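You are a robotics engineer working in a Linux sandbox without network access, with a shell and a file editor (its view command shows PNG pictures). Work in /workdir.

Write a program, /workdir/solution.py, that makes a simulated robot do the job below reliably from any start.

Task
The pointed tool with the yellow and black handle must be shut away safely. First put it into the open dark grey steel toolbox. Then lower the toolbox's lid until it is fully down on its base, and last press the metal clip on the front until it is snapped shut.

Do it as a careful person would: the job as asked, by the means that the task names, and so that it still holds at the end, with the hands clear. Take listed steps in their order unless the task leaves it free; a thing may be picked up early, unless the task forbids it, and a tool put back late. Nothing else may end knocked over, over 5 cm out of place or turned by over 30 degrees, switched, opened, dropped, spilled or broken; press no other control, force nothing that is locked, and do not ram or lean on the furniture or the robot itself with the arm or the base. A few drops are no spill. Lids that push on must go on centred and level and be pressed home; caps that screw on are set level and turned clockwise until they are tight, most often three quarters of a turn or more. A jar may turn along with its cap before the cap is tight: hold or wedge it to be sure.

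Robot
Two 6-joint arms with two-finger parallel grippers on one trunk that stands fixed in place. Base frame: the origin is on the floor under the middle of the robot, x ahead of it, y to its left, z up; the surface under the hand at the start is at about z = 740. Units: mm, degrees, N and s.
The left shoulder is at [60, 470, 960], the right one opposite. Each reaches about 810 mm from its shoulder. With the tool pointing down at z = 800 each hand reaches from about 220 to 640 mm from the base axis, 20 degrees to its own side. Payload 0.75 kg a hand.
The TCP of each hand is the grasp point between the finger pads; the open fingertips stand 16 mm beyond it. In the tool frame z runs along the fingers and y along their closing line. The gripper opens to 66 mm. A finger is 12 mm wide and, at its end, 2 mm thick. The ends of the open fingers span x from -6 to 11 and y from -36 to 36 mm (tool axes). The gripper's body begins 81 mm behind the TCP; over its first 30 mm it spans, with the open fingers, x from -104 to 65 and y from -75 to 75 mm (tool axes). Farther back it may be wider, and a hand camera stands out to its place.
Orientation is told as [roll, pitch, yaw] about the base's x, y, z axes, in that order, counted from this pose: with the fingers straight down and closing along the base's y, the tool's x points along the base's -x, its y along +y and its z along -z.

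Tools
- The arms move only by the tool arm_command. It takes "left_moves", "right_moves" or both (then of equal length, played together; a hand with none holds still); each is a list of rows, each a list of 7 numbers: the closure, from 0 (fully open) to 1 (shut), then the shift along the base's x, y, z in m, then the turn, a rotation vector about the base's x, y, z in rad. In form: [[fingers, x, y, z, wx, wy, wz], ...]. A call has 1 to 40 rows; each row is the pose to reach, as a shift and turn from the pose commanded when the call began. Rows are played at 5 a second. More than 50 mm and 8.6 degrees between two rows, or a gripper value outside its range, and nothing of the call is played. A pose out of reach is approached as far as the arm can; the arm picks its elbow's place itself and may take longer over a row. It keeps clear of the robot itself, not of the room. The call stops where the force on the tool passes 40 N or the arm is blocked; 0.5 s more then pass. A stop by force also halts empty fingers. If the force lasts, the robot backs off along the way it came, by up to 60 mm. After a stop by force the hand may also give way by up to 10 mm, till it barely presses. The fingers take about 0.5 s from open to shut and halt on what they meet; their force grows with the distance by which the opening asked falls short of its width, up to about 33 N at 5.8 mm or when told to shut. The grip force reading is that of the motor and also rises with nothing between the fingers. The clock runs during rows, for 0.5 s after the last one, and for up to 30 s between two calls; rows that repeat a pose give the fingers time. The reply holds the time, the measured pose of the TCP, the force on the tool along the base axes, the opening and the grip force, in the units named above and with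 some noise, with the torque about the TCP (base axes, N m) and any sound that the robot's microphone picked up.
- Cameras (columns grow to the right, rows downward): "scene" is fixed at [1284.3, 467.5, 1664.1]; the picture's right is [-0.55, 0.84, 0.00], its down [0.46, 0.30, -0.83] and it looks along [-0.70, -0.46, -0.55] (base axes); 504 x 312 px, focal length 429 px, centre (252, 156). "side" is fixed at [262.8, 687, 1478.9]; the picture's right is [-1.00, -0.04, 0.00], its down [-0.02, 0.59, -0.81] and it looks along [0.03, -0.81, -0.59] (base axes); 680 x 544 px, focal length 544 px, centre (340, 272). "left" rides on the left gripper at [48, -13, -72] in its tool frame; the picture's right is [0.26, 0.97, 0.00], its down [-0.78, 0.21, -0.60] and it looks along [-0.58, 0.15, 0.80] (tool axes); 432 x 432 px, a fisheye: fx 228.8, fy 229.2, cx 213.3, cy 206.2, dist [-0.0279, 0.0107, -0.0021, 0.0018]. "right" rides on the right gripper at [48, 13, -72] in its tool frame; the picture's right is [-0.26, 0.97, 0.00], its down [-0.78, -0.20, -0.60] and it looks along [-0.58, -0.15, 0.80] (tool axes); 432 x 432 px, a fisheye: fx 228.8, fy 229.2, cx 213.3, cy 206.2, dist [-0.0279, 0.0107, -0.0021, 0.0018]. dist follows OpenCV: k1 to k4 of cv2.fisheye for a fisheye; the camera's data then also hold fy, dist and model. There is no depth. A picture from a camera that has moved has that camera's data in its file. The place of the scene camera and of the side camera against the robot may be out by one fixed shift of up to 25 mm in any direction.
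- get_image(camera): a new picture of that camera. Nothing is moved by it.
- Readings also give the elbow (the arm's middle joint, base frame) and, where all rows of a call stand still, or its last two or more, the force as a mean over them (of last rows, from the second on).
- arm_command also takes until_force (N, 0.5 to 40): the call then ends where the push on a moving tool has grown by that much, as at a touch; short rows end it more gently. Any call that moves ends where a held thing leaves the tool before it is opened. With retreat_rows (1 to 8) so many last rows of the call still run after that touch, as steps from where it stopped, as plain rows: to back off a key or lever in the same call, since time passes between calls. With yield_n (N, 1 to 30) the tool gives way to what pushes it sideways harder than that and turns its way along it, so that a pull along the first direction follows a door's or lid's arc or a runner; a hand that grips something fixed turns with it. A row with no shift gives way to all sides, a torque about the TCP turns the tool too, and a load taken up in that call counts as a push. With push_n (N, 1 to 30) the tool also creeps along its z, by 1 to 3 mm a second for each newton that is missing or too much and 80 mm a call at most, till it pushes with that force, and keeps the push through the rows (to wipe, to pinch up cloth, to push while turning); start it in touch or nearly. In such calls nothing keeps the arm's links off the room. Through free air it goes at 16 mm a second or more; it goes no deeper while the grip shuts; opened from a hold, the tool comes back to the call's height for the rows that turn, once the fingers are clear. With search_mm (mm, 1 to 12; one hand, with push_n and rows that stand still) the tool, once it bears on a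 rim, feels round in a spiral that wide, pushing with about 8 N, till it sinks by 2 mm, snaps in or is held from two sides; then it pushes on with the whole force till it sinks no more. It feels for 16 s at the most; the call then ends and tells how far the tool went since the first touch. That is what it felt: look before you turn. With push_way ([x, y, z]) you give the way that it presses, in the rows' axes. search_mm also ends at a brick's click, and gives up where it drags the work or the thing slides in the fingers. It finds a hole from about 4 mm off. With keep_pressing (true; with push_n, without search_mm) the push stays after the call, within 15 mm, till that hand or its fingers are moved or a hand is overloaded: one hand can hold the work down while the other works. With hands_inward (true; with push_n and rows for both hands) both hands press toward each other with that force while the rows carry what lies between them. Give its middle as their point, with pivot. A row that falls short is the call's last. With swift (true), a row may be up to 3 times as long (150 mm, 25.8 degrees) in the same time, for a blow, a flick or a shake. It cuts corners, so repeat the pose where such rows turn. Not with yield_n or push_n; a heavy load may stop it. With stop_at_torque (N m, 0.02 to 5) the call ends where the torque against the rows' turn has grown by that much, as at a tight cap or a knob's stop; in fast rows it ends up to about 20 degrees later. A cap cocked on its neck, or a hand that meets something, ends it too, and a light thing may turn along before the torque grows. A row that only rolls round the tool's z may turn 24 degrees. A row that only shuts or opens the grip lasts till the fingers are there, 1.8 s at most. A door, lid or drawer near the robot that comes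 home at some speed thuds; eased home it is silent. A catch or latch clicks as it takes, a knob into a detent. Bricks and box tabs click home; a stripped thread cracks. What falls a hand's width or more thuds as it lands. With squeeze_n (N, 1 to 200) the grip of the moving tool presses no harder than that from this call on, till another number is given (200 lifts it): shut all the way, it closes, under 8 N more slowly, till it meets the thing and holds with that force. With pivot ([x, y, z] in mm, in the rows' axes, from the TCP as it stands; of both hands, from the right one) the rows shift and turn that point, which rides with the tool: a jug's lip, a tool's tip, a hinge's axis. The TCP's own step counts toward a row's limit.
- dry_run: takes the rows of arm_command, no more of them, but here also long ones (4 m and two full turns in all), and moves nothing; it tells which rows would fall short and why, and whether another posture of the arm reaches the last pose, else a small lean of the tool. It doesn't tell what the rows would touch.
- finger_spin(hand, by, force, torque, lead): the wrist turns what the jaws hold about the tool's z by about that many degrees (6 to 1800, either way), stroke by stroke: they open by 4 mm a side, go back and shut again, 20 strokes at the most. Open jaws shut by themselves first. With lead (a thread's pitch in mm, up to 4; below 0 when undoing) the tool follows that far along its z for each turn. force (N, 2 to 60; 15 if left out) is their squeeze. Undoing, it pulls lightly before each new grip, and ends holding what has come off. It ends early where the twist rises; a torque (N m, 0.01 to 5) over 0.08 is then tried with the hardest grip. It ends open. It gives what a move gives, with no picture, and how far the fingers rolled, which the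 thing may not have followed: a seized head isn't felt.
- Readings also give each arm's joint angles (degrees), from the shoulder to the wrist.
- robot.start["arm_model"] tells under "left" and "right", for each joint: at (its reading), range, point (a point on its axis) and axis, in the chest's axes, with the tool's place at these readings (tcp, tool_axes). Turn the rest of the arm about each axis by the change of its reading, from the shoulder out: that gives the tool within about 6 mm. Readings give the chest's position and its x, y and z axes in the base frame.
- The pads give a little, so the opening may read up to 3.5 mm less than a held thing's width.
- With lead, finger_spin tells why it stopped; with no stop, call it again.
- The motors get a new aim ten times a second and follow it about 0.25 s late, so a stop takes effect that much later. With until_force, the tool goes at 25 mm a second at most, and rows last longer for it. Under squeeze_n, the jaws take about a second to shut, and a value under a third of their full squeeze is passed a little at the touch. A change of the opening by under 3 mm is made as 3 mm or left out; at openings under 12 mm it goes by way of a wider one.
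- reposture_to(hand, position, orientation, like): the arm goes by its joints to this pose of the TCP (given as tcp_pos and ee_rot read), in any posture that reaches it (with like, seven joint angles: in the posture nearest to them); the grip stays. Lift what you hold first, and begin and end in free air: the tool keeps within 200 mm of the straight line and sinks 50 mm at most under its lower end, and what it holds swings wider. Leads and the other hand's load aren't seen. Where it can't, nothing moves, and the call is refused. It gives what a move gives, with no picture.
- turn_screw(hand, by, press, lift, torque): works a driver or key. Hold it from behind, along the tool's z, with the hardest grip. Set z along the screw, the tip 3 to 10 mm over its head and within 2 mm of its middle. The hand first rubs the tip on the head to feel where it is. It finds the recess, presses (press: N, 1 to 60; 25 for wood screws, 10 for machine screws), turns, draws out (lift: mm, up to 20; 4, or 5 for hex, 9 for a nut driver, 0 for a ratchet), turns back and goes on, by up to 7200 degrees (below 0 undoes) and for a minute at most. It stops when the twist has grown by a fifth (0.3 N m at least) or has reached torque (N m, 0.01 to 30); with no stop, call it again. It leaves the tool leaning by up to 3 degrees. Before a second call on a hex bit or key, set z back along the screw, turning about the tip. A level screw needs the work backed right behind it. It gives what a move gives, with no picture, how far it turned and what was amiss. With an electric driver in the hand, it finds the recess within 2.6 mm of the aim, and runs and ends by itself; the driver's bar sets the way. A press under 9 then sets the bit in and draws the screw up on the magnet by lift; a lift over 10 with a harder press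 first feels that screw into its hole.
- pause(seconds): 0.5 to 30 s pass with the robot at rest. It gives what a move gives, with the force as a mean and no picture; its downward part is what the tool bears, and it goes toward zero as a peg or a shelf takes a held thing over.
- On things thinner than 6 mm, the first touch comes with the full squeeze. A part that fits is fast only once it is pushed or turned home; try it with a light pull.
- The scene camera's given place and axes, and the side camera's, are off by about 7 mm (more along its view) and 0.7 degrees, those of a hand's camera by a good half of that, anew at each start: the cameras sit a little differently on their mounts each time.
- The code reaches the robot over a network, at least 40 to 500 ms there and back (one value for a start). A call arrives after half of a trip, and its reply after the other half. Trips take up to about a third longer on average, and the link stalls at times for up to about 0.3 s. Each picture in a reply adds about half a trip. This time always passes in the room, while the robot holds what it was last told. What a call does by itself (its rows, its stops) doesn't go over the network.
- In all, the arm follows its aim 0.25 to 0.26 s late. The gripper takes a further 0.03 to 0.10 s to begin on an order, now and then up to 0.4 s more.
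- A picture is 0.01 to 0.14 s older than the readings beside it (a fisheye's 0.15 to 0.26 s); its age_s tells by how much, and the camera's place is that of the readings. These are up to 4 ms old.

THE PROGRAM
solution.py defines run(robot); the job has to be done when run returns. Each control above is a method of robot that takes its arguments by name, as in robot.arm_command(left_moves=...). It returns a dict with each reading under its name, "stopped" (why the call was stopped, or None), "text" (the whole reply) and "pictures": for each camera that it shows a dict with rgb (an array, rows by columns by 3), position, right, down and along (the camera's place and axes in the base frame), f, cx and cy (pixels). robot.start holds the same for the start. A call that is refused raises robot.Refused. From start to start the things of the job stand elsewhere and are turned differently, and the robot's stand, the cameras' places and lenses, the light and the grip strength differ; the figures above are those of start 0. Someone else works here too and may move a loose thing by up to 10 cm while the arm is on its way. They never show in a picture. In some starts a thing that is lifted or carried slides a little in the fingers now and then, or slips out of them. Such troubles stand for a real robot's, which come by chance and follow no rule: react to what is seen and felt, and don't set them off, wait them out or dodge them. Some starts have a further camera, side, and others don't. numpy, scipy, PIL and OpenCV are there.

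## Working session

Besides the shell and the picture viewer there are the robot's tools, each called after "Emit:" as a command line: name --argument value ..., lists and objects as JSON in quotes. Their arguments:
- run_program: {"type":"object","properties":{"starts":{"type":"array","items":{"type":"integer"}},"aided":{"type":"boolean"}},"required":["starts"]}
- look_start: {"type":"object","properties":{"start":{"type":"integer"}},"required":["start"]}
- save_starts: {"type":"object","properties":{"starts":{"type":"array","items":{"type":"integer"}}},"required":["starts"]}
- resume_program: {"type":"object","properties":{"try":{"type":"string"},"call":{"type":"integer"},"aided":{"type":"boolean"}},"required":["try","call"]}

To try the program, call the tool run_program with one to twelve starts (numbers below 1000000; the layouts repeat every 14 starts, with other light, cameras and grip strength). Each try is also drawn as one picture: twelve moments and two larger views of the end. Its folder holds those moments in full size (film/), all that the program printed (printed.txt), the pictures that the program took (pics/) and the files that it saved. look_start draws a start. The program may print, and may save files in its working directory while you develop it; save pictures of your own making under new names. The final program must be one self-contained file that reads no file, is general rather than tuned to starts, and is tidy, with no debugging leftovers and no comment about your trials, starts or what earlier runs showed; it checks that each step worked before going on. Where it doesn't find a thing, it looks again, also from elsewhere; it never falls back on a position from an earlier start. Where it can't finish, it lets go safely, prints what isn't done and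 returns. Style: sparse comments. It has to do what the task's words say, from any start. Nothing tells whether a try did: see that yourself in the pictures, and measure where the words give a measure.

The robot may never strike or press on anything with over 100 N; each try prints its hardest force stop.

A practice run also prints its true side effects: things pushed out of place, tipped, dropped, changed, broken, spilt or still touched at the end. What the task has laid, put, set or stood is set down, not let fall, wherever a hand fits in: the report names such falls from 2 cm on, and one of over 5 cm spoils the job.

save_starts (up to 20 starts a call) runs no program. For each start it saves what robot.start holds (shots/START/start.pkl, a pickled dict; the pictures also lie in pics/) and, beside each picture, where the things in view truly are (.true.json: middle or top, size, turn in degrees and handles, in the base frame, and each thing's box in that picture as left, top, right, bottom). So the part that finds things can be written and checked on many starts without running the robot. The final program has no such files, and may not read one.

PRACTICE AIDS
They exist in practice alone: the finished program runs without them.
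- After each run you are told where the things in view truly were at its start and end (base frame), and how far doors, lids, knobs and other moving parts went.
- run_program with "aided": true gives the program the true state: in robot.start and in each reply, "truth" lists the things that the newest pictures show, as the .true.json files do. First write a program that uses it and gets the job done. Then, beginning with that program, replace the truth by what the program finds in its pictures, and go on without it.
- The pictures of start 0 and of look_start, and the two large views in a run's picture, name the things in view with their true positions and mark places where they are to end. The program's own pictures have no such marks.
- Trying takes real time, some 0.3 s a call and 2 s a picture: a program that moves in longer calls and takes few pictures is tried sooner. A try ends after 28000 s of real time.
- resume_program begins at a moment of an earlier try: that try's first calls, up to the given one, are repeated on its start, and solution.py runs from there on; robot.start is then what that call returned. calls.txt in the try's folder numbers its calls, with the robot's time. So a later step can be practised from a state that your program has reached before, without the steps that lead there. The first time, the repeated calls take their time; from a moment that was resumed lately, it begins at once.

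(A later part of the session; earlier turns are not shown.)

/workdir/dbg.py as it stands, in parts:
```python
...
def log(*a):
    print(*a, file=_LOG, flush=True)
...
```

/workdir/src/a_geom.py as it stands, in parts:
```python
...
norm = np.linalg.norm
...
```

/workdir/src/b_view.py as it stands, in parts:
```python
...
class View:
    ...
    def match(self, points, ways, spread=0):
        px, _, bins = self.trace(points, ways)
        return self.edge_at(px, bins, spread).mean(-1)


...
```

```bash
cd /workdir && cat dbg.py; cat lg.sh sm.sh ed.py res.py; sh lg.sh 016_start23 55 110
```

```text
# ---- development shim
import time as _time
np.set_printoptions(suppress=True, linewidth=200, precision=1)
_LOG = open('log.txt', 'w')
def log(*a):
    print(*a, file=_LOG, flush=True)
_T = {}; _REC = []
class _Spy:
    def __init__(s, r): s.r = r; s.start = r.start; s.Refused = r.Refused; s.n = 0; s.t = 0
    def __getattr__(s, k):
        f = getattr(s.r, k)
        def g(**kw):
            r = f(**kw); s.n += 1; _REC.append((s.n, k, kw, {a: b for a, b in r.items() if a not in ('pictures', 'truth')})); s.t = r.get('time_s', s.t)
            tr = r.get('truth') or []
            for t in (tr if isinstance(tr, list) else tr['things']): _T[t['name']] = t
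            if r['stopped']: log('   STOP', s.n, r['stopped'][:130])
            for l in r['text'].splitlines():
                if l.startswith('heard'): log('   HEARD', s.n, l)
            return r
        return g
def _wrap(cls, name, after):
    f = getattr(cls, name)
    def g(*a, **k):
        r = f(*a, **k); after(r, *a, **k); return r
    setattr(cls, name, g)
def _mv(r, s, *poses, **k):
    e = (s.p - poses[-1][0]) if poses else np.zeros(3)
    log(f' {s.robot.n} {s.name[0]} t{s.robot.t:.0f} p{s.p.round()} err{(e @ s.box.R).round()} gap{s.gap:.0f} F{(s.force @ s.box.R).round()} oF{(s.other.force @ s.box.R).round()} st{s.stretch(s.pose):.0f} q{np.degrees(s.q).round()}')
_wrap(Arm, 'move', _mv)
_refit = refit_box
_S = []
def refit_box(view, box, doubt):
    r = _refit(view, box, doubt); _S.append((int(box.lid), round(float(r[2]), 2))); return r
def _sb(r, s, *a, **k):
    log(f'  BOX {s.robot.n} {s.name} {s.box.origin.round()} yaw {np.degrees(s.box.yaw):.1f} tilt {np.degrees(rotvec(s.tilt))} {_S} mount {s.mount} {s.mount_score:.2f}'); _S.clear()
    v = r[0]; im = (255 * (cv2.resize(v.rgb, None, fx=2, fy=2) / 255.) ** .7).astype(np.uint8)
    P = shown_edges(v, s.box, s.p, np.zeros(6), 5)[0]
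    for u in (v.pixels(P) + .5) * 2 - .5: cv2.circle(im, (int(round(u[0])), int(round(u[1]))), 1, (0, 255, 0), -1)
    cv2.putText(im, f'{s.robot.n} {s.name}', (5, 30), 0, 1, (0, 255, 0), 2)
    cv2.imwrite(f'fit_{s.robot.n:03d}_{s.name}.jpg', im[:, :, ::-1])
    import pickle; pickle.dump((v.rgb, v.eye, v.axes, v.f, v.centre, v.bend, v.hand, s.box.origin, s.box.yaw, s.box.lid, s.box.latch), open(f'fit_{s.robot.n:03d}_{s.name}.pkl', 'wb'))
_wrap(Arm, 'sight_box', _sb)
_ft = find_tool
def find_tool(view, prior):
    r = _ft(view, prior)
    log('  TOOL', None if r is None else f'{r[0].round()} {(100 * r[1]).round()} {r[2]:.1f} {0 if view.hand is None else (r[0] - view.hand[0]) @ view.hand[1]}')
    return r
for _n in ('pick', 'hand_over', 'put_down', 'stow_tool', 'lower_lid', 'hold_lid', 'swing_clip', 'snap_clip', 'tool_is_in'):
    _wrap(Job, _n, lambda r, *a, _n=_n, **k: log('==', _n, r))
def _fi(s, *a):
    log('!!!! FAILED', a); Exception.__init__(s, *a)
Failed.__init__ = _fi
_la = latch_angle
def latch_angle(view, box):
    r = _la(view, box); log('  LATCH', r); return r
_sr = search_box
def search_box(view, *a):
    r = _sr(view, *a); log('  SEARCH', round(float(r[0]), 2), r[1].origin, round(float(np.degrees(r[1].yaw)), 1)); return r
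_fb = fit_box
def fit_box(view, box, pivot, sigma, samples):
    r = _fb(view, box, pivot, sigma, samples)
    return r
_wrap(Arm, 'check_hold', lambda r, s: log('  HELD', s.name, s.tool[0], (100 * s.tool[1]).round()))
def _pp(r, s, **k):
    log('  PLACE', r[0], 'z', r[1][:, 2] * 100, 'x', r[1][:, 0] * 100)
    cv2.imwrite('room.png', cv2.resize(np.clip(s.room * 8, 0, 255).astype(np.uint8), None, fx=6, fy=6, interpolation=0))
_wrap(Job, 'plan_place', _pp)
_run = run
def run(robot):
    t = _time.process_time()
    try: _run(_Spy(robot))
    except Exception:
        import traceback; log(traceback.format_exc()); print(traceback.format_exc()[-300:])
    log('cpu', _time.process_time() - t)
    import pickle; pickle.dump(({a: b for a, b in robot.start.items() if a not in ('pictures', 'truth')}, _REC), open('rec.pkl', 'wb'))
# lg.sh run [from-pattern] [to-pattern]
sed 's/np.float64//g; s/array//g; s/\. / /g; s/\.\]/]/g; s/\[ */[/g; s/  */ /g; s/ mount.*//' runs/$1/log.txt | sed -n "/${2:-.}/,/${3:-^cpu}/p" | cut -c1-150
# sm.sh runprefix : stops, failures, sounds
for d in runs/$1_start*; do echo "-- $d"; grep "STOP\|FAILED\|HEARD\|Error" $d/log.txt | sed 's/stopped in row//; s/the force on the tool passed its limit at//; s/(the readings.*//; s/; the comm.*//' | cut -c1-100 | tr '\n' ';' | sed 's/  */ /g'; echo; done
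def sub(f,a,b,n=1):
    s=open(f).read(); assert s.count(a)==n,(f,a,s.count(a)); open(f,'w').write(s.replace(a,b))
A,B,C,D='src/a_geom.py','src/b_view.py','src/c_arm.py','src/d_job.py'

def resumed(robot, o, yaw, lid=LID_OPEN, tilt=(0, 0, 0)):
    robot.start = dict(robot.start)
    robot.start['pictures'] = {n: robot.get_image(camera=n)['pictures'][n] for n in ('left', 'right')}
    job = Job(robot)
    for a in job.arms: a.box = Toolbox(o, rad(yaw), lid); a.tilt = rot(rad(tilt))
    return job
 TOOL [427 167 750] [-49 87 -4] 0.8 [-20.1 2.1 55.8]
 16 l t42 p[418 182 774] err[2 -0 3] gap53 F[4 -2 5] oF[-1 -4 -0] st456 q[40 36 94 -4 49 -22]
 17 l t43 p[417 184 770] err[0 0 -0] gap53 F[4 -1 5] oF[-2 -4 -0] st456 q[40 37 94 -4 49 -23]
 TOOL [427 168 750] [-48 88 -4] 1.3 [-18.1 1.2 19.8]
 19 l t46 p[417 184 757] err[-1 -1 1] gap40 F[1 -1 5] oF[-2 -3 0] st454 q[40 38 94 -5 47 -23]
 TOOL [427 168 750] [-48 88 -4] 1.0 [-19.1 1.5 7 ]
 21 l t49 p[417 185 757] err[0 0 0] gap21 F[-5 0 6] oF[-2 -4 0] st454 q[40 38 94 -5 47 -23]
 22 l t52 p[411 188 836] err[-6 1 -21] gap21 F[-2 2 -10] oF[-1 -2 0] st463 q[40 30 92 -4 61 -24]
 TOOL [419 169 828] [-41 91 -2] 0.2 [-20.6 0.4 7.4]
 HELD left [-20.6 0 7.4] [100 -0 7]
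== pick None
 24 l t58 p[398 86 989] err[9 1 4] gap21 F[15 4 -7] oF[-1 -3 0] st393 q[28 24 110 107 70 -45]
 33 r t78 p[420 103 983] err[-0 1 -1] gap66 F[-4 -24 4] oF[-3 -0 2] st540 q[44 50 65 109 58 155]
 TOOL [403 104 988] [-99 -10 10] 5.5 [-17.2 -2.5 4.2]
 35 r t82 p[421 103 983] err[0 0 0] gap21 F[-2 -16 1] oF[-3 0 2] st540 q[44 50 65 108 58 155]
 36 l t84 p[390 91 986] err[0 0 0] gap66 F[-5 -1 3] oF[-1 -13 2] st389 q[28 26 111 108 74 -49]
 37 l t86 p[400 200 978] err[3 2 -8] gap66 F[10 2 -8] oF[-2 -11 2] st362 q[11 23 118 96 86 -50]
 TOOL [405 103 985] [-99 -5 10] 5.8 [-16.1 -1.5 2.2]
 HELD right [-16.1 -0 2.2] [-100 0 8]
== hand_over None
 PLACE [35 -140 26.1] z [27.5 -4.1 -96 ] x [-1.1 -99.9 3.9]
 40 r t103 p[420 -252 919] err[-3 1 -4] gap21 F[5 20 -1] oF[5 1 -5] st451 q[40 18 95 -21 71 -6]
 SEARCH 0.44 [483.4 -147 736.2] -34.6
 BOX 42 right [492 -139 744] yaw -34.8 tilt [2.5 1.1 0.8] [(105, 0.44)]
 TOOL [429 -242 916] [62 76 -22] 1.5 [-15.8 -1.1 2.1]
 HELD right [-15.8 -0 2.1] [-100 0 10]
 PLACE [35 -140 26] z [27.6 -2.7 -96.1] x [-0.7 -100 2.6]
 44 r t114 p[423 -253 930] err[-0 2 -1] gap21 F[5 19 -1] oF[4 2 -4] st441 q[40 15 98 -20 67 -7]
 45 r t116 p[442 -275 854] err[1 -1 15] gap21 F[-2 -1 5] oF[4 1 -4] st415 q[35 21 105 -23 51 -5]
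 46 r t118 p[440 -277 837] err[1 -4 -3] gap21 F[-4 -15 1] oF[3 1 -3] st417 q[35 24 104 -23 52 -4]
 47 r t120 p[441 -273 839] err[-1 0 -1] gap21 F[-4 -13 1] oF[2 1 -3] st420 q[36 24 103 -23 52 -4]
 48 r t122 p[443 -271 799] err[-0 4 4] gap21 F[1 1 4] oF[3 -0 -4] st417 q[36 29 104 -26 46 -0]
 49 r t124 p[441 -273 770] err[-1 1 0] gap21 F[1 4 5] oF[3 0 -4] st412 q[36 32 105 -28 42 2]
 50 r t126 p[441 -273 770] err[0 0 0] gap36 F[-1 -3 3] oF[2 1 -4] st412 q[36 32 105 -28 42 2]
 51 r t128 p[435 -278 788] err[-2 -8 -17] gap36 F[-1 1 -10] oF[3 1 -4] st413 q[36 30 105 -26 47 -1]
 52 r t131 p[428 -253 930] err[3 5 -0] gap36 F[1 -2 -9] oF[2 -1 -3] st446 q[39 16 97 -20 67 -7]
== put_down None
 53 r t135 p[433 -241 1041] err[-0 3 7] gap66 F[-5 -11 -9] oF[2 0 -2] st518 q[32 15 74 -0 90 -23]
 SEARCH 0.41 [483.8 -147.5 735.5] -34.7
 BOX 55 right [488 -143 737] yaw -34.8 tilt [3.5 0.6 2.5] [(105, 0.48)]
 TOOL [453 -269 759] [63 77 -1] 0.6 [30.5 -41.3 281.3]
== tool_is_in True
== stow_tool None
 56 l t147 p[310 397 1066] err[1 -3 6] gap66 F[11 5 7] oF[-3 -2 -3] st404 q[16 -18 108 0 92 14]
 57 r t152 p[434 -422 1139] err[-1 -0 8] gap66 F[-0 0 6] oF[8 3 4] st469 q[-12 -5 90 39 87 -59]
 SEARCH 0.41 [483.8 -145.8 736.5] -34.8
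 BOX 59 right [477 -139 730] yaw -34.8 tilt [3.3 -3.6 1.7] [(105, 0.45)]
 60 r t160 p[500 -438 1107] err[-0 1 -2] gap66 F[-16 -7 -11] oF[5 2 1] st514 q[-12 11 75 38 91 -57]
 SEARCH 0.32 [451.3 -126.6 755.7] -39.1
 78 l t221 p[253 -44 876] err[3 -1 -8] gap66 F[7 -4 0] oF[3 5 1] st483 q[71 30 85 -6 42 32]
 BOX 79 left [456 -139 737] yaw -39.1 tilt [0.9 5.3 4.5] [(0, 0.49)]
 LATCH 70.0
 80 l t224 p[265 -59 852] err[-2 2 6] gap66 F[-9 7 3] oF[3 5 -0] st481 q[71 34 86 -11 34 36]
 81 l t225 p[264 -61 845] err[-1 0 -2] gap66 F[-14 8 4] oF[2 3 0] st482 q[71 35 86 -11 33 36]
 82 l t227 p[270 -77 816] err[-2 -3 0] gap66 F[-15 9 4] oF[2 4 0] st496 q[71 40 81 -11 32 36]
 83 l t232 p[274 -77 815] err[0 0 0] gap32 F[-5 5 4] oF[3 4 -0] st497 q[71 41 81 -11 32 36]
 84 l t237 p[297 -98 839] err[-18 -2 -30] gap33 F[-22 9 -0] oF[2 4 0] st503 q[71 41 79 -24 27 52]
 85 l t240 p[307 -106 850] err[0 0 0] gap66 F[-3 0 -4] oF[3 3 0] st506 q[70 41 78 -27 26 50]
 86 l t242 p[285 -77 906] err[8 -2 2] gap66 F[16 -9 -4] oF[1 3 -0] st478 q[72 29 87 -28 28 50]
== swing_clip None
 87 r t246 p[377 -235 1015] err[0 -4 2] gap66 F[-4 -16 -5] oF[13 -7 -4] st470 q[36 7 90 1 83 -0]
 SEARCH 0.32 [460.8 -135.5 752.5] -39.1
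 BOX 89 right [438 -127 721] yaw -39.1 tilt [-2 1.1 3.7] [(0, 0.27)]
 90 r t256 p[380 -230 1061] err[0 2 -2] gap66 F[-4 -16 -10] oF[8 -4 -4] st500 q[37 8 80 0 92 0]
 SEARCH 0.33 [460.9 -135.5 752.6] -39.1
 BOX 92 right [481 -150 743] yaw -39.1 tilt [1.3 -0.9 3.2] [(0, 0.34)]
 93 r t265 p[421 -252 967] err[-2 1 4] gap0 F[0 3 6] oF[6 -3 -4] st469 q[31 14 90 -0 76 -0]
 94 r t268 p[423 -254 951] err[1 1 1] gap0 F[2 6 14] oF[5 -3 -3] st463 q[31 15 92 0 74 -0]
 95 r t269 p[423 -254 951] err[0 0 6] gap0 F[3 7 21] oF[5 -3 -4] st462 q[31 15 92 0 73 -0]
 96 r t271 p[423 -254 951] err[-0 -0 3] gap0 F[1 5 25] oF[5 -3 -4] st460 q[31 14 92 0 72 -0]
 97 r t272 p[420 -245 952] err[16 -3 0] gap0 F[11 -2 22] oF[5 -4 -3] st460 q[32 14 92 -1 72 3]
 98 r t274 p[420 -244 952] err[-1 1 4] gap0 F[13 6 28] oF[4 -2 -3] st460 q[33 14 92 -1 72 3]
== hold_lid None
 99 l t278 p[255 -58 924] err[-1 2 15] gap66 F[-11 12 1] oF[11 2 25] st441 q[79 24 98 -65 31 84]
 100 l t280 p[255 -60 908] err[-0 -1 -0] gap66 F[-10 10 3] oF[11 1 26] st444 q[79 26 97 -66 31 85]
 SEARCH 0.34 [459.4 -133.8 754.2] -39.3
 BOX 102 left [451 -146 738] yaw -39.1 tilt [-0.6 5 6.1] [(0, 0.49)]
 LATCH 42.0
!!!! FAILED ('the clip has not been turned up',)
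 103 l t288 p[212 -24 950] err[5 0 -11] gap66 F[11 -9 -4] oF[11 -1 23] st415 q[84 16 105 -61 37 83]
 104 r t289 p[420 -244 951] err[-11 2 -1] gap0 F[-4 -21 16] oF[11 -9 -4] st460 q[32 14 93 -0 71 2]
 105 r t292 p[414 -246 996] err[-2 -3 -35] gap0 F[0 -0 -9] oF[10 -7 -4] st488 q[32 14 84 0 85 2]
 106 l t296 p[308 398 1072] err[-1 -2 12] gap66 F[-3 -3 -9] oF[0 0 -7] st403 q[16 -19 108 0 91 17]
 107 r t301 p[286 -76 928] err[1 -4 13] gap66 F[7 -18 -2] oF[-1 -1 -6] st514 q[72 31 75 -27 90 117]
 108 r t302 p[288 -68 919] err[-3 4 4] gap66 F[-3 5 6] oF[-0 -2 -4] st512 q[71 31 76 -26 86 118]
 SEARCH 0.34 [459.4 -123.2 759.3] -38.8
 BOX 110 right [467 -131 746] yaw -39.1 tilt [0.2 6 1.2] [(0, 0.47)]
 115 r t320 p[302 -77 855] err[0 0 0] gap33 F[2 2 0] oF[1 0 -1] st481 q[72 35 86 -35 72 127]
 116 r t324 p[318 -97 871] err[-6 -2 -8] gap28 F[-6 14 -6] oF[2 0 0] st479 q[71 34 87 -39 77 127]
 117 r t326 p[320 -103 870] err[0 0 0] gap66 F[-5 12 -3] oF[2 0 1] st478 q[71 34 87 -39 78 127]
 118 r t328 p[288 -78 913] err[5 1 -9] gap66 F[3 -2 -9] oF[1 0 0] st505 q[75 34 78 -37 89 124]
== swing_clip None
 119 r t333 p[410 -229 1044] err[-3 6 7] gap66 F[5 22 7] oF[2 0 -0] st521 q[34 15 73 2 95 2]
 SEARCH 0.38 [459.6 -132.5 755.3] -38.0
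 BOX 121 right [477 -154 740] yaw -39.1 tilt [1.8 -0.6 2.2] [(0, 0.48)]
 122 r t341 p[414 -259 960] err[-3 -3 1] gap0 F[6 18 3] oF[1 1 -1] st459 q[31 13 93 0 75 -0]
 123 r t343 p[419 -258 958] err[1 1 11] gap0 F[1 6 6] oF[1 1 -0] st457 q[31 12 93 0 73 -0]
 124 r t345 p[419 -258 954] err[-0 -0 2] gap0 F[2 4 6] oF[0 1 -0] st454 q[31 13 94 0 72 -0]
 125 r t347 p[419 -258 951] err[0 -0 4] gap0 F[4 10 17] oF[0 1 0] st452 q[30 12 95 0 71 -0]
 126 r t348 p[419 -258 951] err[0 0 5] gap0 F[1 6 21] oF[-0 -0 1] st450 q[30 12 95 0 70 -0]
 127 r t350 p[419 -258 951] err[0 0 3] gap0 F[2 3 25] oF[1 1 0] st449 q[30 12 95 0 70 -0]
 128 r t351 p[419 -258 951] err[0 0 2] gap0 F[1 3 27] oF[0 -0 -0] st449 q[30 12 96 0 70 -0]
 129 r t353 p[417 -251 952] err[17 -3 1] gap0 F[11 -3 23] oF[1 1 -0] st449 q[32 12 96 -2 69 3]
 130 r t354 p[417 -249 952] err[-1 1 3] gap0 F[13 5 32] oF[-0 -0 1] st448 q[32 12 96 -2 68 3]
== hold_lid None
 131 l t359 p[249 -63 905] err[-4 1 -5] gap66 F[-12 8 2] oF[11 1 30] st449 q[80 27 96 -61 32 80]
 SEARCH 0.35 [454.9 -135.7 756.5] -38.9
 BOX 133 left [459 -158 741] yaw -39.1 tilt [-2.4 2.9 5.2] [(0, 0.52)]
 LATCH 16.0
 134 l t367 p[280 -98 886] err[-1 0 -3] gap9 F[-11 8 2] oF[10 -2 26] st492 q[77 36 83 -51 33 67]
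 135 l t369 p[280 -98 886] err[-1 0 -4] gap9 F[-10 8 0] oF[11 -2 26] st492 q[77 36 82 -50 33 67]
 136 l t370 p[281 -98 889] err[0 1 -0] gap9 F[-12 10 -1] oF[12 -2 27] st494 q[77 36 82 -50 34 67]
 137 l t373 p[302 -116 893] err[0 -0 3] gap9 F[-12 9 3] oF[11 -3 25] st515 q[75 39 75 -45 34 60]
 138 l t374 p[308 -116 893] err[1 -0 3] gap9 F[-6 2 4] oF[10 -2 26] st515 q[74 40 75 -46 34 60]
 139 l t376 p[309 -117 890] err[-2 -0 -2] gap10 F[-23 14 3] oF[11 -2 25] st517 q[74 40 74 -45 34 60]
 140 l t377 p[309 -118 890] err[-1 -0 0] gap10 F[-27 16 4] oF[10 -3 25] st518 q[74 40 74 -44 34 59]
 HEARD 141 heard: click
 141 l t379 p[312 -119 890] err[-4 -9 -0] gap9 F[-32 12 7] oF[9 -3 22] st520 q[74 41 73 -43 34 57]
 142 l t380 p[312 -119 890] err[4 7 -0] gap9 F[-26 14 6] oF[9 -4 24] st520 q[74 41 73 -43 34 58]
 143 l t382 p[278 -84 930] err[8 3 -17] gap9 F[15 -11 -5] oF[9 -4 25] st488 q[77 30 84 -45 37 61]
 144 l t384 p[258 -77 916] err[-3 2 1] gap9 F[13 -11 -4] oF[9 -4 24] st474 q[79 29 88 -50 35 68]
 145 l t386 p[258 -77 915] err[0 0 0] gap66 F[8 -9 -4] oF[9 -4 24] st472 q[79 29 89 -51 35 69]
 BOX 146 left [453 -155 739] yaw -39.1 tilt [-0.5 5.2 4.1] [(0, 0.53)]
 LATCH 2.0
== snap_clip None
 147 l t390 p[216 -42 976] err[3 0 4] gap66 F[13 -12 -2] oF[8 -4 25] st448 q[84 17 96 -48 41 68]
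 148 r t391 p[416 -249 952] err[-12 2 -1] gap0 F[-1 -10 17] oF[12 -10 -3] st447 q[32 12 96 -1 68 2]
 149 r t394 p[405 -252 996] err[-4 -4 -35] gap0 F[-0 0 -10] oF[10 -8 -3] st473 q[32 11 89 -0 81 2]
 150 l t398 p[307 397 1074] err[-0 -4 14] gap66 F[-2 -2 -8] oF[1 4 -5] st405 q[17 -20 107 -0 92 17]
 151 r t402 p[315 -396 1073] err[1 7 13] gap66 F[8 11 6] oF[-1 -1 -5] st407 q[17 -19 107 -1 90 16]
cpu 85.205575244
```

```bash
cd /workdir && grep -n "" runs/016_start23/log.txt | sed 's/np.float64//g; s/array//g; s/\. / /g; s/\.\]/]/g; s/\[ */[/g; s/  */ /g; s/ mount.*//' | sed -n '/ 60 r/,/ 78 l/p' | cut -c1-170; ls runs/016_start23 | head -50; for s in 22 25 26 27 29; do echo "--- $s"; sed 's/np.float64//g; s/array//g; s/\. / /g; s/\.\]/]/g; s/\[ */[/g; s/  */ /g; s/ mount.*//; s/ oF.*//' runs/016_start$s/log.txt | sed -n '/== stow_tool/,/== lower_lid/p' | tail -n 16 | cut -c1-150; done
```

```text
74: 60 r t160 p[500 -438 1107] err[-0 1 -2] gap66 F[-16 -7 -11] oF[5 2 1] st514 q[-12 11 75 38 91 -57]
75: BOX 61 right [478 -141 730] yaw -34.8 tilt [3.4 -3.7 1.3] [(105, 0.43)]
76: 62 r t163 p[501 -439 1110] err[-1 1 1] gap66 F[-18 -6 -10] oF[5 3 2] st518 q[-12 12 74 38 92 -58]
77: 63 r t166 p[512 -406 1051] err[1 -3 3] gap66 F[2 -0 6] oF[4 2 1] st488 q[-7 12 84 38 79 -61]
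78: 64 r t171 p[400 -318 1033] err[5 4 -6] gap66 F[9 15 2] oF[4 2 1] st393 q[36 -9 110 -27 63 -14]
79: 65 r t174 p[331 -274 992] err[-1 2 12] gap66 F[6 6 6] oF[3 2 1] st352 q[65 1 120 -56 81 29]
80: 66 r t177 p[309 -253 943] err[-2 6 15] gap67 F[-2 6 23] oF[4 2 1] st344 q[74 17 122 -64 89 50]
81: BOX 67 right [483 -143 692] yaw -34.8 tilt [-6.2 0.4 -5.5] [(5, 0.41), (8, 0.42), (11, 0.42), (14, 0.43)]
82: STOP 68 stopped in row 10 (right hand): the force on the tool passed its limit at 48 N (the readings are from after the stop); the command
83: 68 r t182 p[304 -248 926] err[-2 7 48] gap67 F[-2 -3 2] oF[1 -2 -3] st332 q[76 20 125 -68 88 59]
84: 69 r t185 p[304 -248 926] err[0 0 0] gap66 F[-4 -3 8] oF[-0 -0 -1] st333 q[76 21 125 -68 88 60]
85: 70 r t190 p[271 -227 922] err[11 -2 2] gap65 F[18 -11 9] oF[0 0 -2] st350 q[82 24 121 -62 93 60]
86: HEARD 71 heard: thud
87: 71 r t192 p[239 -205 953] err[-8 -0 -13] gap66 F[4 -2 -9] oF[0 -1 0] st370 q[88 21 116 -59 99 54]
88: 72 r t196 p[423 -243 980] err[-1 3 -2] gap66 F[7 17 4] oF[1 -0 -0] st487 q[32 16 84 1 82 -22]
89: SEARCH 0.2 [583.4 312.9 745.1] -1.5
90: BOX 74 right [470 -146 721] yaw -34.8 tilt [-2 1.1 3.7] [(0, 0.28), (105, 0.23)]
91:== lower_lid None
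92: 75 r t207 p[312 -397 1067] err[0 3 7] gap66 F[6 9 4] oF[0 -1 0] st402 q[17 -19 108 -1 90 16]
93: 76 l t212 p[276 -69 881] err[-4 4 -3] gap66 F[-7 5 3] oF[5 7 1] st515 q[70 36 75 -8 48 36]
94: SEARCH 0.32 [451.3 -126.6 755.7] -39.1
95: 78 l t221 p[253 -44 876] err[3 -1 -8] gap66 F[7 -4 0] oF[3 5 1] st483 q[71 30 85 -6 42 32]
calls.txt
film
film.png
fit_003_left.jpg
fit_003_left.pkl
fit_004_right.jpg
fit_004_right.pkl
fit_007_right.jpg
fit_007_right.pkl
fit_010_left.jpg
fit_010_left.pkl
fit_012_left.jpg
fit_012_left.pkl
fit_042_right.jpg
fit_042_right.pkl
fit_055_right.jpg
fit_055_right.pkl
fit_059_right.jpg
fit_059_right.pkl
fit_061_right.jpg
fit_061_right.pkl
fit_067_right.jpg
fit_067_right.pkl
fit_074_right.jpg
fit_074_right.pkl
fit_079_left.jpg
fit_079_left.pkl
fit_089_right.jpg
fit_089_right.pkl
fit_092_right.jpg
fit_092_right.pkl
fit_102_left.jpg
fit_102_left.pkl
fit_110_right.jpg
fit_110_right.pkl
fit_121_right.jpg
fit_121_right.pkl
fit_133_left.jpg
fit_133_left.pkl
fit_146_left.jpg
fit_146_left.pkl
log.txt
pics
printed.txt
rec.pkl
room.png
solution.py
--- 22
 75 r t175 p[510 -343 1105] err[6 4 -10] gap66 F[16 10 7]
 76 r t177 p[502 -341 1116] err[-1 0 0] gap66 F[15 9 5]
 77 r t179 p[511 -302 1071] err[-5 -4 15] gap66 F[3 1 8]
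 78 r t181 p[516 -301 1050] err[-2 1 -5] gap66 F[-8 -5 -2]
 79 r t186 p[400 -218 1051] err[1 1 4] gap66 F[1 -2 1]
 80 r t189 p[336 -171 986] err[-1 1 -2] gap66 F[1 1 2]
 81 r t192 p[314 -159 939] err[2 -1 3] gap66 F[-0 -0 3]
 BOX 82 right [483 -34 743] yaw -35.5 tilt [1.2 6.3 0.3] [(5, 0.37), (8, 0.49), (11, 0.5), (14, 0.43)]
 83 r t196 p[301 -148 928] err[4 -4 -2] gap66 F[11 -17 5]
 84 r t198 p[300 -147 927] err[0 0 0] gap65 F[6 -11 10]
 85 r t203 p[260 -116 909] err[-1 2 -12] gap66 F[9 -13 6]
 86 r t205 p[236 -100 940] err[0 -0 -14] gap66 F[2 -3 -7]
 87 r t210 p[384 -165 1030] err[-4 5 2] gap66 F[4 19 7]
 SEARCH 0.22 [476.6 -21.1 726.5] -35.7
 BOX 89 right [487 -43 747] yaw -35.5 tilt [0 -0.6 0.9] [(0, 0.42), (105, 0.24)]
== lower_lid None
--- 25
 60 r t146 p[551 -412 1104] err[4 2 -13] gap66 F[18 8 4]
 61 r t147 p[546 -412 1118] err[-1 -0 2] gap66 F[17 6 5]
 62 r t150 p[566 -364 1084] err[-4 -3 13] gap66 F[1 -1 5]
 63 r t152 p[570 -364 1068] err[-1 -1 -3] gap66 F[-12 -6 -2]
 64 r t157 p[457 -278 1058] err[3 4 -5] gap66 F[7 12 2]
 65 r t160 p[385 -235 1011] err[-4 -2 7] gap66 F[-1 2 4]
 66 r t163 p[366 -220 951] err[-0 -1 -1] gap66 F[-2 2 2]
 BOX 67 right [528 -107 740] yaw -35.2 tilt [-3.7 -4.3 3.5] [(5, 0.47), (8, 0.44), (11, 0.48), (14, 0.48)]
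 68 r t168 p[349 -219 926] err[3 1 0] gap66 F[3 -2 0]
 69 r t170 p[347 -218 911] err[0 0 0] gap66 F[-1 1 1]
 70 r t174 p[308 -193 895] err[3 -1 -10] gap66 F[7 -12 4]
 71 r t177 p[284 -176 929] err[0 -0 -12] gap66 F[4 -2 -8]
 72 r t181 p[427 -232 1024] err[-1 6 -1] gap66 F[5 19 6]
 SEARCH 0.36 [517.4 -91.6 729.5] -35.1
 BOX 74 right [536 -92 745] yaw -35.2 tilt [-6.6 -3.8 2.3] [(0, 0.44), (105, 0.28)]
== lower_lid None
--- 26
 BOX 65 right [527 -144 737] yaw -34.2 tilt [1.4 1.6 2.8] [(105, 0.43)]
 66 r t161 p[539 -453 1099] err[1 -1 -2] gap66 F[-0 -0 0]
 67 r t164 p[565 -406 1062] err[1 -1 8] gap66 F[4 -1 7]
 68 r t165 p[566 -404 1053] err[-0 1 -1] gap66 F[3 1 6]
 69 r t170 p[448 -320 1036] err[1 4 -10] gap66 F[8 14 2]
 70 r t174 p[377 -279 997] err[-4 -2 10] gap66 F[1 3 4]
 71 r t177 p[359 -266 935] err[1 -1 -0] gap66 F[-1 1 2]
 BOX 72 right [525 -127 745] yaw -34.2 tilt [-3 -1.3 -2.3] [(5, 0.44), (8, 0.49), (11, 0.49), (14, 0.47)]
 73 r t182 p[346 -245 927] err[3 -4 -4] gap66 F[3 1 -0]
 74 r t184 p[344 -244 915] err[0 0 0] gap66 F[-1 1 2]
 75 r t189 p[305 -216 899] err[2 1 -10] gap66 F[6 -11 6]
 76 r t191 p[280 -200 933] err[0 -1 -12] gap66 F[3 -1 -10]
 77 r t196 p[426 -250 1027] err[-1 8 -3] gap66 F[7 19 6]
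 SEARCH 0.41 [534 -146.7 745.6] -34.1
 BOX 79 right [527 -130 744] yaw -34.2 tilt [-0.1 4 1.6] [(0, 0.39), (105, 0.26)]
== lower_lid None
--- 27
 60 r t153 p[534 -401 1056] err[6 2 -12] gap66 F[18 0 -2]
 61 r t155 p[529 -402 1071] err[1 0 2] gap66 F[17 0 -3]
 62 r t158 p[542 -343 1058] err[-4 -3 14] gap66 F[-0 -2 6]
 63 r t159 p[546 -341 1040] err[-1 -0 -4] gap66 F[-14 -4 1]
 64 r t164 p[412 -294 1030] err[3 3 -5] gap66 F[9 9 2]
 65 r t168 p[333 -272 985] err[-2 -1 9] gap66 F[1 1 3]
 66 r t171 p[310 -261 929] err[0 2 5] gap66 F[0 4 6]
 BOX 67 right [449 -90 749] yaw -18.3 tilt [6.8 3.3 -5.1] [(5, 0.52), (8, 0.44), (11, 0.43), (14, 0.45)]
 68 r t175 p[307 -254 928] err[2 -5 -7] gap66 F[0 -0 0]
 69 r t177 p[306 -252 926] err[0 0 0] gap64 F[-4 -6 12]
 70 r t182 p[260 -236 910] err[1 1 -10] gap66 F[4 -9 6]
 71 r t184 p[232 -227 946] err[1 -1 -9] gap66 F[2 0 -10]
 72 r t189 p[374 -236 1041] err[-6 -1 6] gap66 F[-8 -10 -2]
 SEARCH 0.35 [435.8 -107.7 738.3] -18.3
 BOX 74 right [456 -105 757] yaw -18.3 tilt [2.6 -2.4 -6.4] [(0, 0.39), (105, 0.22)]
== lower_lid None
--- 29
 80 r t178 p[500 -458 1115] err[3 0 -6] gap66 F[16 4 3]
 81 r t179 p[498 -458 1122] err[1 -0 2] gap66 F[15 3 4]
 82 r t182 p[513 -409 1084] err[-6 -3 13] gap66 F[2 -1 7]
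 83 r t183 p[519 -409 1067] err[-1 0 -3] gap66 F[-12 -4 -3]
 84 r t188 p[403 -328 1058] err[3 4 -4] gap66 F[7 11 3]
 85 r t192 p[330 -287 1009] err[-3 -2 6] gap66 F[0 2 3]
 86 r t194 p[310 -273 949] err[0 -1 -2] gap66 F[-1 0 0]
 BOX 87 right [473 -153 738] yaw -33.7 tilt [-0.2 -4.2 4.7] [(5, 0.44), (8, 0.36), (11, 0.44), (14, 0.45)]
 88 r t199 p[296 -272 925] err[3 -1 1] gap66 F[6 -8 0]
 89 r t201 p[295 -271 914] err[0 0 0] gap66 F[1 -5 2]
 90 r t205 p[255 -245 896] err[2 -0 -11] gap66 F[7 -10 5]
 91 r t208 p[230 -228 932] err[-0 0 -9] gap66 F[2 -1 -10]
 92 r t212 p[415 -254 1024] err[-2 4 -5] gap66 F[8 17 6]
 SEARCH 0.43 [464.9 -134.9 724.2] -34.2
 BOX 94 right [480 -145 743] yaw -33.7 tilt [-8.4 -3.5 0.5] [(0, 0.4), (105, 0.27)]
== lower_lid None
```

View /workdir/runs/016_start23/fit_067_right.jpg

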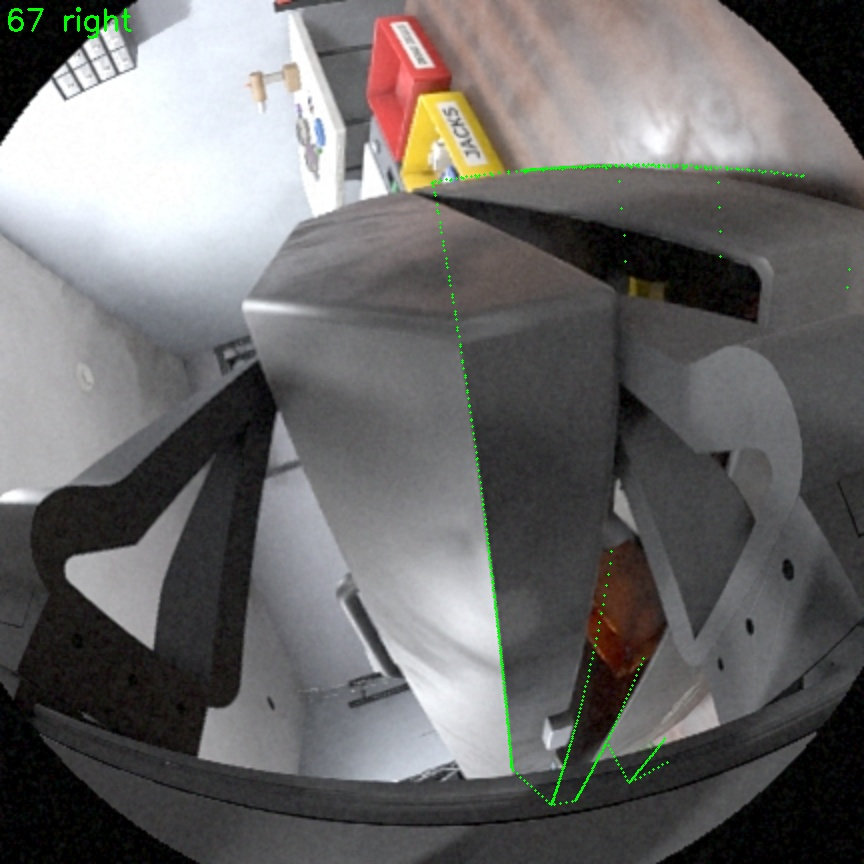

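```bash
cd /workdir && cat > t22.py <<'E'
import re,glob,numpy as np
np.set_printoptions(suppress=True,precision=0)
for f in sorted(glob.glob('runs/01[0-9]_start*/log.txt')):
    L=[l for l in open(f) if l.startswith('  BOX')]
    P=[]
    for l in L:
        m=re.match(r'  BOX (\d+) (\w+) \[(.*?)\] yaw (\S+) tilt \[(.*?)\] (\[.*\]) mount',l)
        P.append((m[2],np.array(m[3].split(),float),float(m[4]),np.array(m[5].split(),float),eval(m[6])))
    for i,p in enumerate(P):
        if p[4][0][0]==5:
            y=np.radians(p[2]);R=np.array([[np.cos(y),-np.sin(y),0],[np.sin(y),np.cos(y),0],[0,0,1]])
            print(f.split('/')[1],'d',(p[1]-P[i-1][1])@R,'z',P[i-1][1][2],p[1][2],'dtilt',p[3]-P[i-1][3], 'next',(P[i+1][1]-P[i-1][1])@R if i+1<len(P) else '')
E
python3 t22.py; cat > t23.py <<'E'
import re,glob,numpy as np
np.set_printoptions(suppress=True,precision=2)
Z=[];T=[];S=[]
for f in sorted(glob.glob('runs/01[0-9]_start*/log.txt')):
    for l in open(f):
        m=re.match(r'  BOX (\d+) (\w+) \[(.*?)\] yaw (\S+) tilt \[(.*?)\] (\[.*\]) mount',l)
        if m:
            z=float(m[3].split()[2]);t=np.array(m[5].split(),float);s=max(x[1] for x in eval(m[6]))
            Z.append(z);T.append(np.linalg.norm(t));S.append(s)
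            if s<0.35 or abs(z-742)>20 or T[-1]>10: print(f.split('/')[1],l[:110].strip())
print(np.percentile(Z,[0,1,5,50,95,99,100]),np.percentile(T,[50,95,99,100]),np.percentile(S,[0,1,5,25,50]))
E
python3 t23.py
```

```text
010_start0 d [ -8.   2. -13.] z 744.0 731.0 dtilt [3. 1. 0.] next [2. 0. 0.]
010_start10 d [ -3.  -6. -12.] z 750.0 738.0 dtilt [ 5. -4.  2.] next [-1.  4. -5.]
010_start4 d [12.  2. 17.] z 734.0 751.0 dtilt [ 6.  5. -2.] next [19. -8. 11.]
012_start18 d [14.  3. 16.] z 733.0 749.0 dtilt [4. 3. 2.] next [11. -8. 17.]
012_start2 d [-4.  5.  7.] z 739.0 746.0 dtilt [-1.  0.  0.] next [ 7. -6.  6.]
012_start3 d [-4. 18. 21.] z 732.0 753.0 dtilt [-4.  7. -4.] next [-3.  1.  7.]
012_start7 d [-3.  6.  9.] z 738.0 747.0 dtilt [-2.  0. -2.] next [-6.  3.  5.]
014_start18 d [17. 12. 13.] z 734.0 747.0 dtilt [4. 4. 2.] next [17.  2. 16.]
014_start5 d [  6. -24. -19.] z 754.0 735.0 dtilt [ 1. -8.  2.] next [ -6.  -4. -19.]
014_start6 d [-8.  9. 20.] z 731.0 751.0 dtilt [-3. -1. -2.] next [ 0.  1. 20.]
014_start7 d [-4.  8.  7.] z 736.0 743.0 dtilt [-1.  2. -2.] next [-4.  4.  7.]
016_start22 d [-5.  4.  5.] z 738.0 743.0 dtilt [ 0.  7. -0.] next [ 3. -1.  9.]
016_start23 d [  5.   1. -38.] z 730.0 692.0 dtilt [-10.   4.  -7.] next [-4. -9. -9.]
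016_start25 d [ -5. -10. -14.] z 754.0 740.0 dtilt [ 2. -6.  0.] next [-7.  7. -9.]
016_start26 d [-11.  13.   8.] z 737.0 745.0 dtilt [-4. -3. -5.] next [-8. 12.  7.]
016_start27 d [ 6. 13. 23.] z 726.0 749.0 dtilt [ 7. -2. -6.] next [18.  1. 31.]
016_start29 d [ -3.  -7. -15.] z 753.0 738.0 dtilt [ 4. -9.  2.] next [ -1.   4. -10.]
010_start10 BOX 3 left [534. -41. 742.] yaw -35.0 tilt [ 3.7 -5.   7.9] [(105, 0.48)] mount [ 3.6 -2.9 -2.3] 1.02
010_start10 BOX 50 right [533. -42. 738.] yaw -35.0 tilt [0. 0. 0.] [(105, 0.0)] mount [0.  1.3 3.9] 1.06
010_start4 BOX 49 right [ 459. -116.  736.] yaw -6.8 tilt [0. 0. 0.] [(105, 0.0)] mount [ 0.4 -4.1 -2.6] 0.97
010_start4 BOX 68 right [ 454. -104.  734.] yaw -6.8 tilt [0. 0. 0.] [(105, 0.0)] mount [ 0.4 -4.1 -2.6] 0.97
012_start18 BOX 58 right [ 451. -103.  733.] yaw -6.6 tilt [ 1.5  3.6 -4.2] [(105, 0.0)] mount [ 1.8  3.  -1.9] 1.01
012_start2 BOX 11 left [ 453. -127.  736.] yaw -39.9 tilt [ 0.   1.9 -2.1] [(105, 0.0)] mount [0.6 2.5 2.8] 0.91
012_start2 BOX 14 left [ 453. -127.  736.] yaw -39.9 tilt [ 0.   1.9 -2.1] [(105, 0.0)] mount [0.4 2.6 2.9] 0.93
012_start3 BOX 10 left [ 468. -112.  736.] yaw -37.4 tilt [-1.9  3.1  0.4] [(105, 0.0)] mount [0.2 1.5 1.5] 1.04
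014_start18 BOX 11 left [ 461. -104.  739.] yaw -6.6 tilt [-0.4 -0.5 -0.8] [(105, 0.34)] mount [-2.7  1.4 -3. ] 1.00
014_start18 BOX 66 right [ 446. -113.  734.] yaw -6.6 tilt [ 1.6  2.4 -3.6] [(105, 0.0)] mount [ 2.   2.8 -1.9] 1.01
014_start5 BOX 74 right [ 479. -121.  735.] yaw -34.9 tilt [-5.7 -7.5  4.3] [(5, 0.49), (8, 0.45), (11, 0.47), (14, 0.4
014_start5 BOX 96 right [484. -97. 741.] yaw -34.9 tilt [-7.2 -6.   3.5] [(0, 0.43)] mount [ 5.5  2.9 -4.3] 1.01
016_start22 BOX 10 left [489. -47. 737.] yaw -35.5 tilt [-0.4  1.  -1.6] [(105, 0.0)] mount [-2.2 -2.6  0.1] 1.05
016_start23 BOX 3 left [ 484. -146.  740.] yaw -34.8 tilt [0. 0. 0.] [(105, 0.0)] mount [2.3 1.2 3.1] 1.01
016_start23 BOX 67 right [ 483. -143.  692.] yaw -34.8 tilt [-6.2  0.4 -5.5] [(5, 0.41), (8, 0.42), (11, 0.42), (14, 0.4
016_start23 BOX 74 right [ 470. -146.  721.] yaw -34.8 tilt [-2.   1.1  3.7] [(0, 0.28), (105, 0.23)] mount [ 1.2  4.6 -
016_start23 BOX 89 right [ 438. -127.  721.] yaw -39.1 tilt [-2.   1.1  3.7] [(0, 0.27)] mount [ 1.2  4.6 -4.4] 1.00
016_start23 BOX 92 right [ 481. -150.  743.] yaw -39.1 tilt [ 1.3 -0.9  3.2] [(0, 0.34)] mount [ 1.2  4.6 -4.4] 1.00
016_start26 BOX 10 left [ 545. -146.  734.] yaw -34.2 tilt [-3.6  4.2  3.9] [(105, 0.0)] mount [ 7.5 -3.3 -8.7] 1.00
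016_start26 BOX 107 left [ 522. -144.  739.] yaw -34.2 tilt [-3.4  7.7  7.8] [(0, 0.55)] mount [ 7.5 -3.3 -8.7] 1.00
016_start26 BOX 118 left [ 528. -149.  739.] yaw -34.2 tilt [-3.8  7.4  7.6] [(0, 0.6)] mount [ 7.5 -3.3 -8.7] 1.00
[692.   725.65 733.   740.   749.   753.07 757.  ] [ 3.57  8.52 10.08 11.48] [0.   0.   0.35 0.44 0.49]
```

```bash
cd /workdir && for d in runs/01[246]_start*; do echo "--- $d"; sed 's/np.float64//g; s/array//g; s/\. / /g; s/\.\]/]/g; s/\[ */[/g; s/  */ /g; s/ mount.*//; s/ oF.*//' $d/log.txt | awk '/== swing_clip/{print a4; print a3; print a2} /LATCH/{printf "%s;", $0} {a4=a3; a3=a2; a2=a1; a1=$0} END{print ""}' | cut -c1-150; done
```

```text
--- runs/012_start18
 LATCH 70.0; 78 r t220 p[271 -154 818] err[0 0 0] gap32 F[-0 4 4]
 79 r t226 p[315 -159 870] err[-8 2 -5] gap29 F[-6 9 -2]
 80 r t228 p[321 -165 870] err[0 0 0] gap66 F[1 9 -3]
 LATCH 10.0; LATCH 2.0; LATCH 0.0; LATCH 0.0;
--- runs/012_start2
 LATCH 70.0; 88 r t230 p[269 -43 816] err[0 0 0] gap31 F[-0 -0 5]
 89 r t235 p[301 -71 860] err[-8 -2 -14] gap27 F[-11 15 -5]
 90 r t238 p[300 -71 860] err[0 0 0] gap66 F[-3 6 1]
 LATCH 14.0; LATCH 6.0; LATCH 4.0; LATCH 4.0;
--- runs/012_start3
 LATCH 70.0; STOP 83 stopped in row 22 (left hand): the held thing left the tool; the commanded pose is now the measured one
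 83 l t219 p[294 -81 857] err[-9 -11 -16] gap26 F[0 -1 -0]
 84 l t221 p[294 -81 857] err[0 0 0] gap66 F[1 0 0]
 LATCH 14.0; LATCH 6.0; LATCH 6.0; LATCH 2.0;
--- runs/012_start7
 LATCH 70.0; 97 r t224 p[342 -31 819] err[0 0 0] gap32 F[-2 2 5]
 98 r t229 p[369 -51 859] err[-16 -1 -14] gap34 F[-11 5 -1]
 99 r t231 p[382 -59 862] err[0 0 0] gap66 F[-1 3 -2]
 LATCH 24.0; LATCH 6.0; LATCH 6.0; LATCH 6.0;
--- runs/014_start18
 LATCH 70.0; 85 r t229 p[271 -154 817] err[0 0 0] gap31 F[-2 2 2]
 86 r t235 p[316 -158 868] err[-8 3 -6] gap29 F[-6 4 -2]
 87 r t237 p[322 -164 868] err[0 0 0] gap66 F[0 3 -2]
 LATCH 16.0; LATCH 2.0; LATCH 0.0;
--- runs/014_start5
 LATCH 70.0; STOP 91 stopped in row 22 (left hand): the held thing left the tool; the commanded pose is now the measured one
 91 l t239 p[332 -63 860] err[-3 -3 -9] gap27 F[-6 4 1]
 92 l t241 p[333 -63 860] err[0 0 0] gap66 F[1 -0 1]
 LATCH 12.0; LATCH 2.0;
--- runs/014_start6
 LATCH 70.0; STOP 84 stopped in row 22 (left hand): the held thing left the tool; the commanded pose is now the measured one
 84 l t208 p[329 -7 863] err[-3 -2 -7] gap28 F[5 -3 2]
 85 l t211 p[329 -7 864] err[0 0 0] gap66 F[4 -3 1]
 LATCH 12.0; LATCH 0.0;
--- runs/014_start7
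 LATCH 70.0; STOP 88 stopped in row 21 (left hand): the held thing left the tool; the commanded pose is now the measured one
 88 l t208 p[376 -64 856] err[-6 2 -14] gap26 F[5 -2 2]
 89 l t210 p[376 -64 856] err[0 0 0] gap66 F[0 -1 0]
 LATCH 16.0; LATCH 4.0;
--- runs/016_start22
 LATCH 70.0; 98 l t237 p[292 9 819] err[0 0 0] gap32 F[-4 1 3]
 99 l t242 p[326 -17 865] err[-5 -3 -7] gap28 F[-18 6 1]
 100 l t245 p[331 -16 866] err[0 0 0] gap66 F[-8 4 1]
 LATCH 12.0; LATCH 2.0;
--- runs/016_start23
 LATCH 70.0; 83 l t232 p[274 -77 815] err[0 0 0] gap32 F[-5 5 4]
 84 l t237 p[297 -98 839] err[-18 -2 -30] gap33 F[-22 9 -0]
 85 l t240 p[307 -106 850] err[0 0 0] gap66 F[-3 0 -4]
 LATCH 42.0; LATCH 42.0; 115 r t320 p[302 -77 855] err[0 0 0] gap33 F[2 2 0]
 116 r t324 p[318 -97 871] err[-6 -2 -8] gap28 F[-6 14 -6]
 117 r t326 p[320 -103 870] err[0 0 0] gap66 F[-5 12 -3]
 LATCH 16.0; LATCH 2.0;
--- runs/016_start25
 LATCH 70.0; STOP 82 stopped in row 22 (left hand): the held thing left the tool; the commanded pose is now the measured one
 82 l t209 p[389 -48 855] err[-5 4 -14] gap27 F[7 -4 2]
 83 l t211 p[389 -48 855] err[0 0 0] gap66 F[-7 4 -1]
 LATCH 16.0; LATCH 0.0;
--- runs/016_start26
 LATCH 70.0; 86 r t220 p[337 -75 816] err[0 0 0] gap32 F[1 -8 0]
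 87 r t225 p[371 -98 860] err[-8 -0 -12] gap28 F[-4 3 -4]
 88 r t228 p[377 -103 862] err[0 0 0] gap66 F[-1 5 -2]
 LATCH 16.0; LATCH 4.0;
--- runs/016_start27
 LATCH 70.0; 80 r t213 p[255 -103 821] err[0 0 0] gap32 F[0 9 3]
 81 r t218 p[295 -115 867] err[-10 4 -9] gap28 F[-8 20 -3]
 82 r t221 p[303 -123 867] err[0 0 0] gap66 F[-0 9 -1]
 LATCH 16.0; LATCH 2.0;
--- runs/016_start29
 LATCH 70.0; 103 r t236 p[286 -92 812] err[0 0 0] gap32 F[-2 -1 6]
 104 r t241 p[317 -114 856] err[-12 -4 -12] gap32 F[-11 2 2]
 105 r t243 p[329 -117 858] err[0 0 0] gap66 F[-2 3 -3]
 LATCH 18.0; LATCH 0.0;
```

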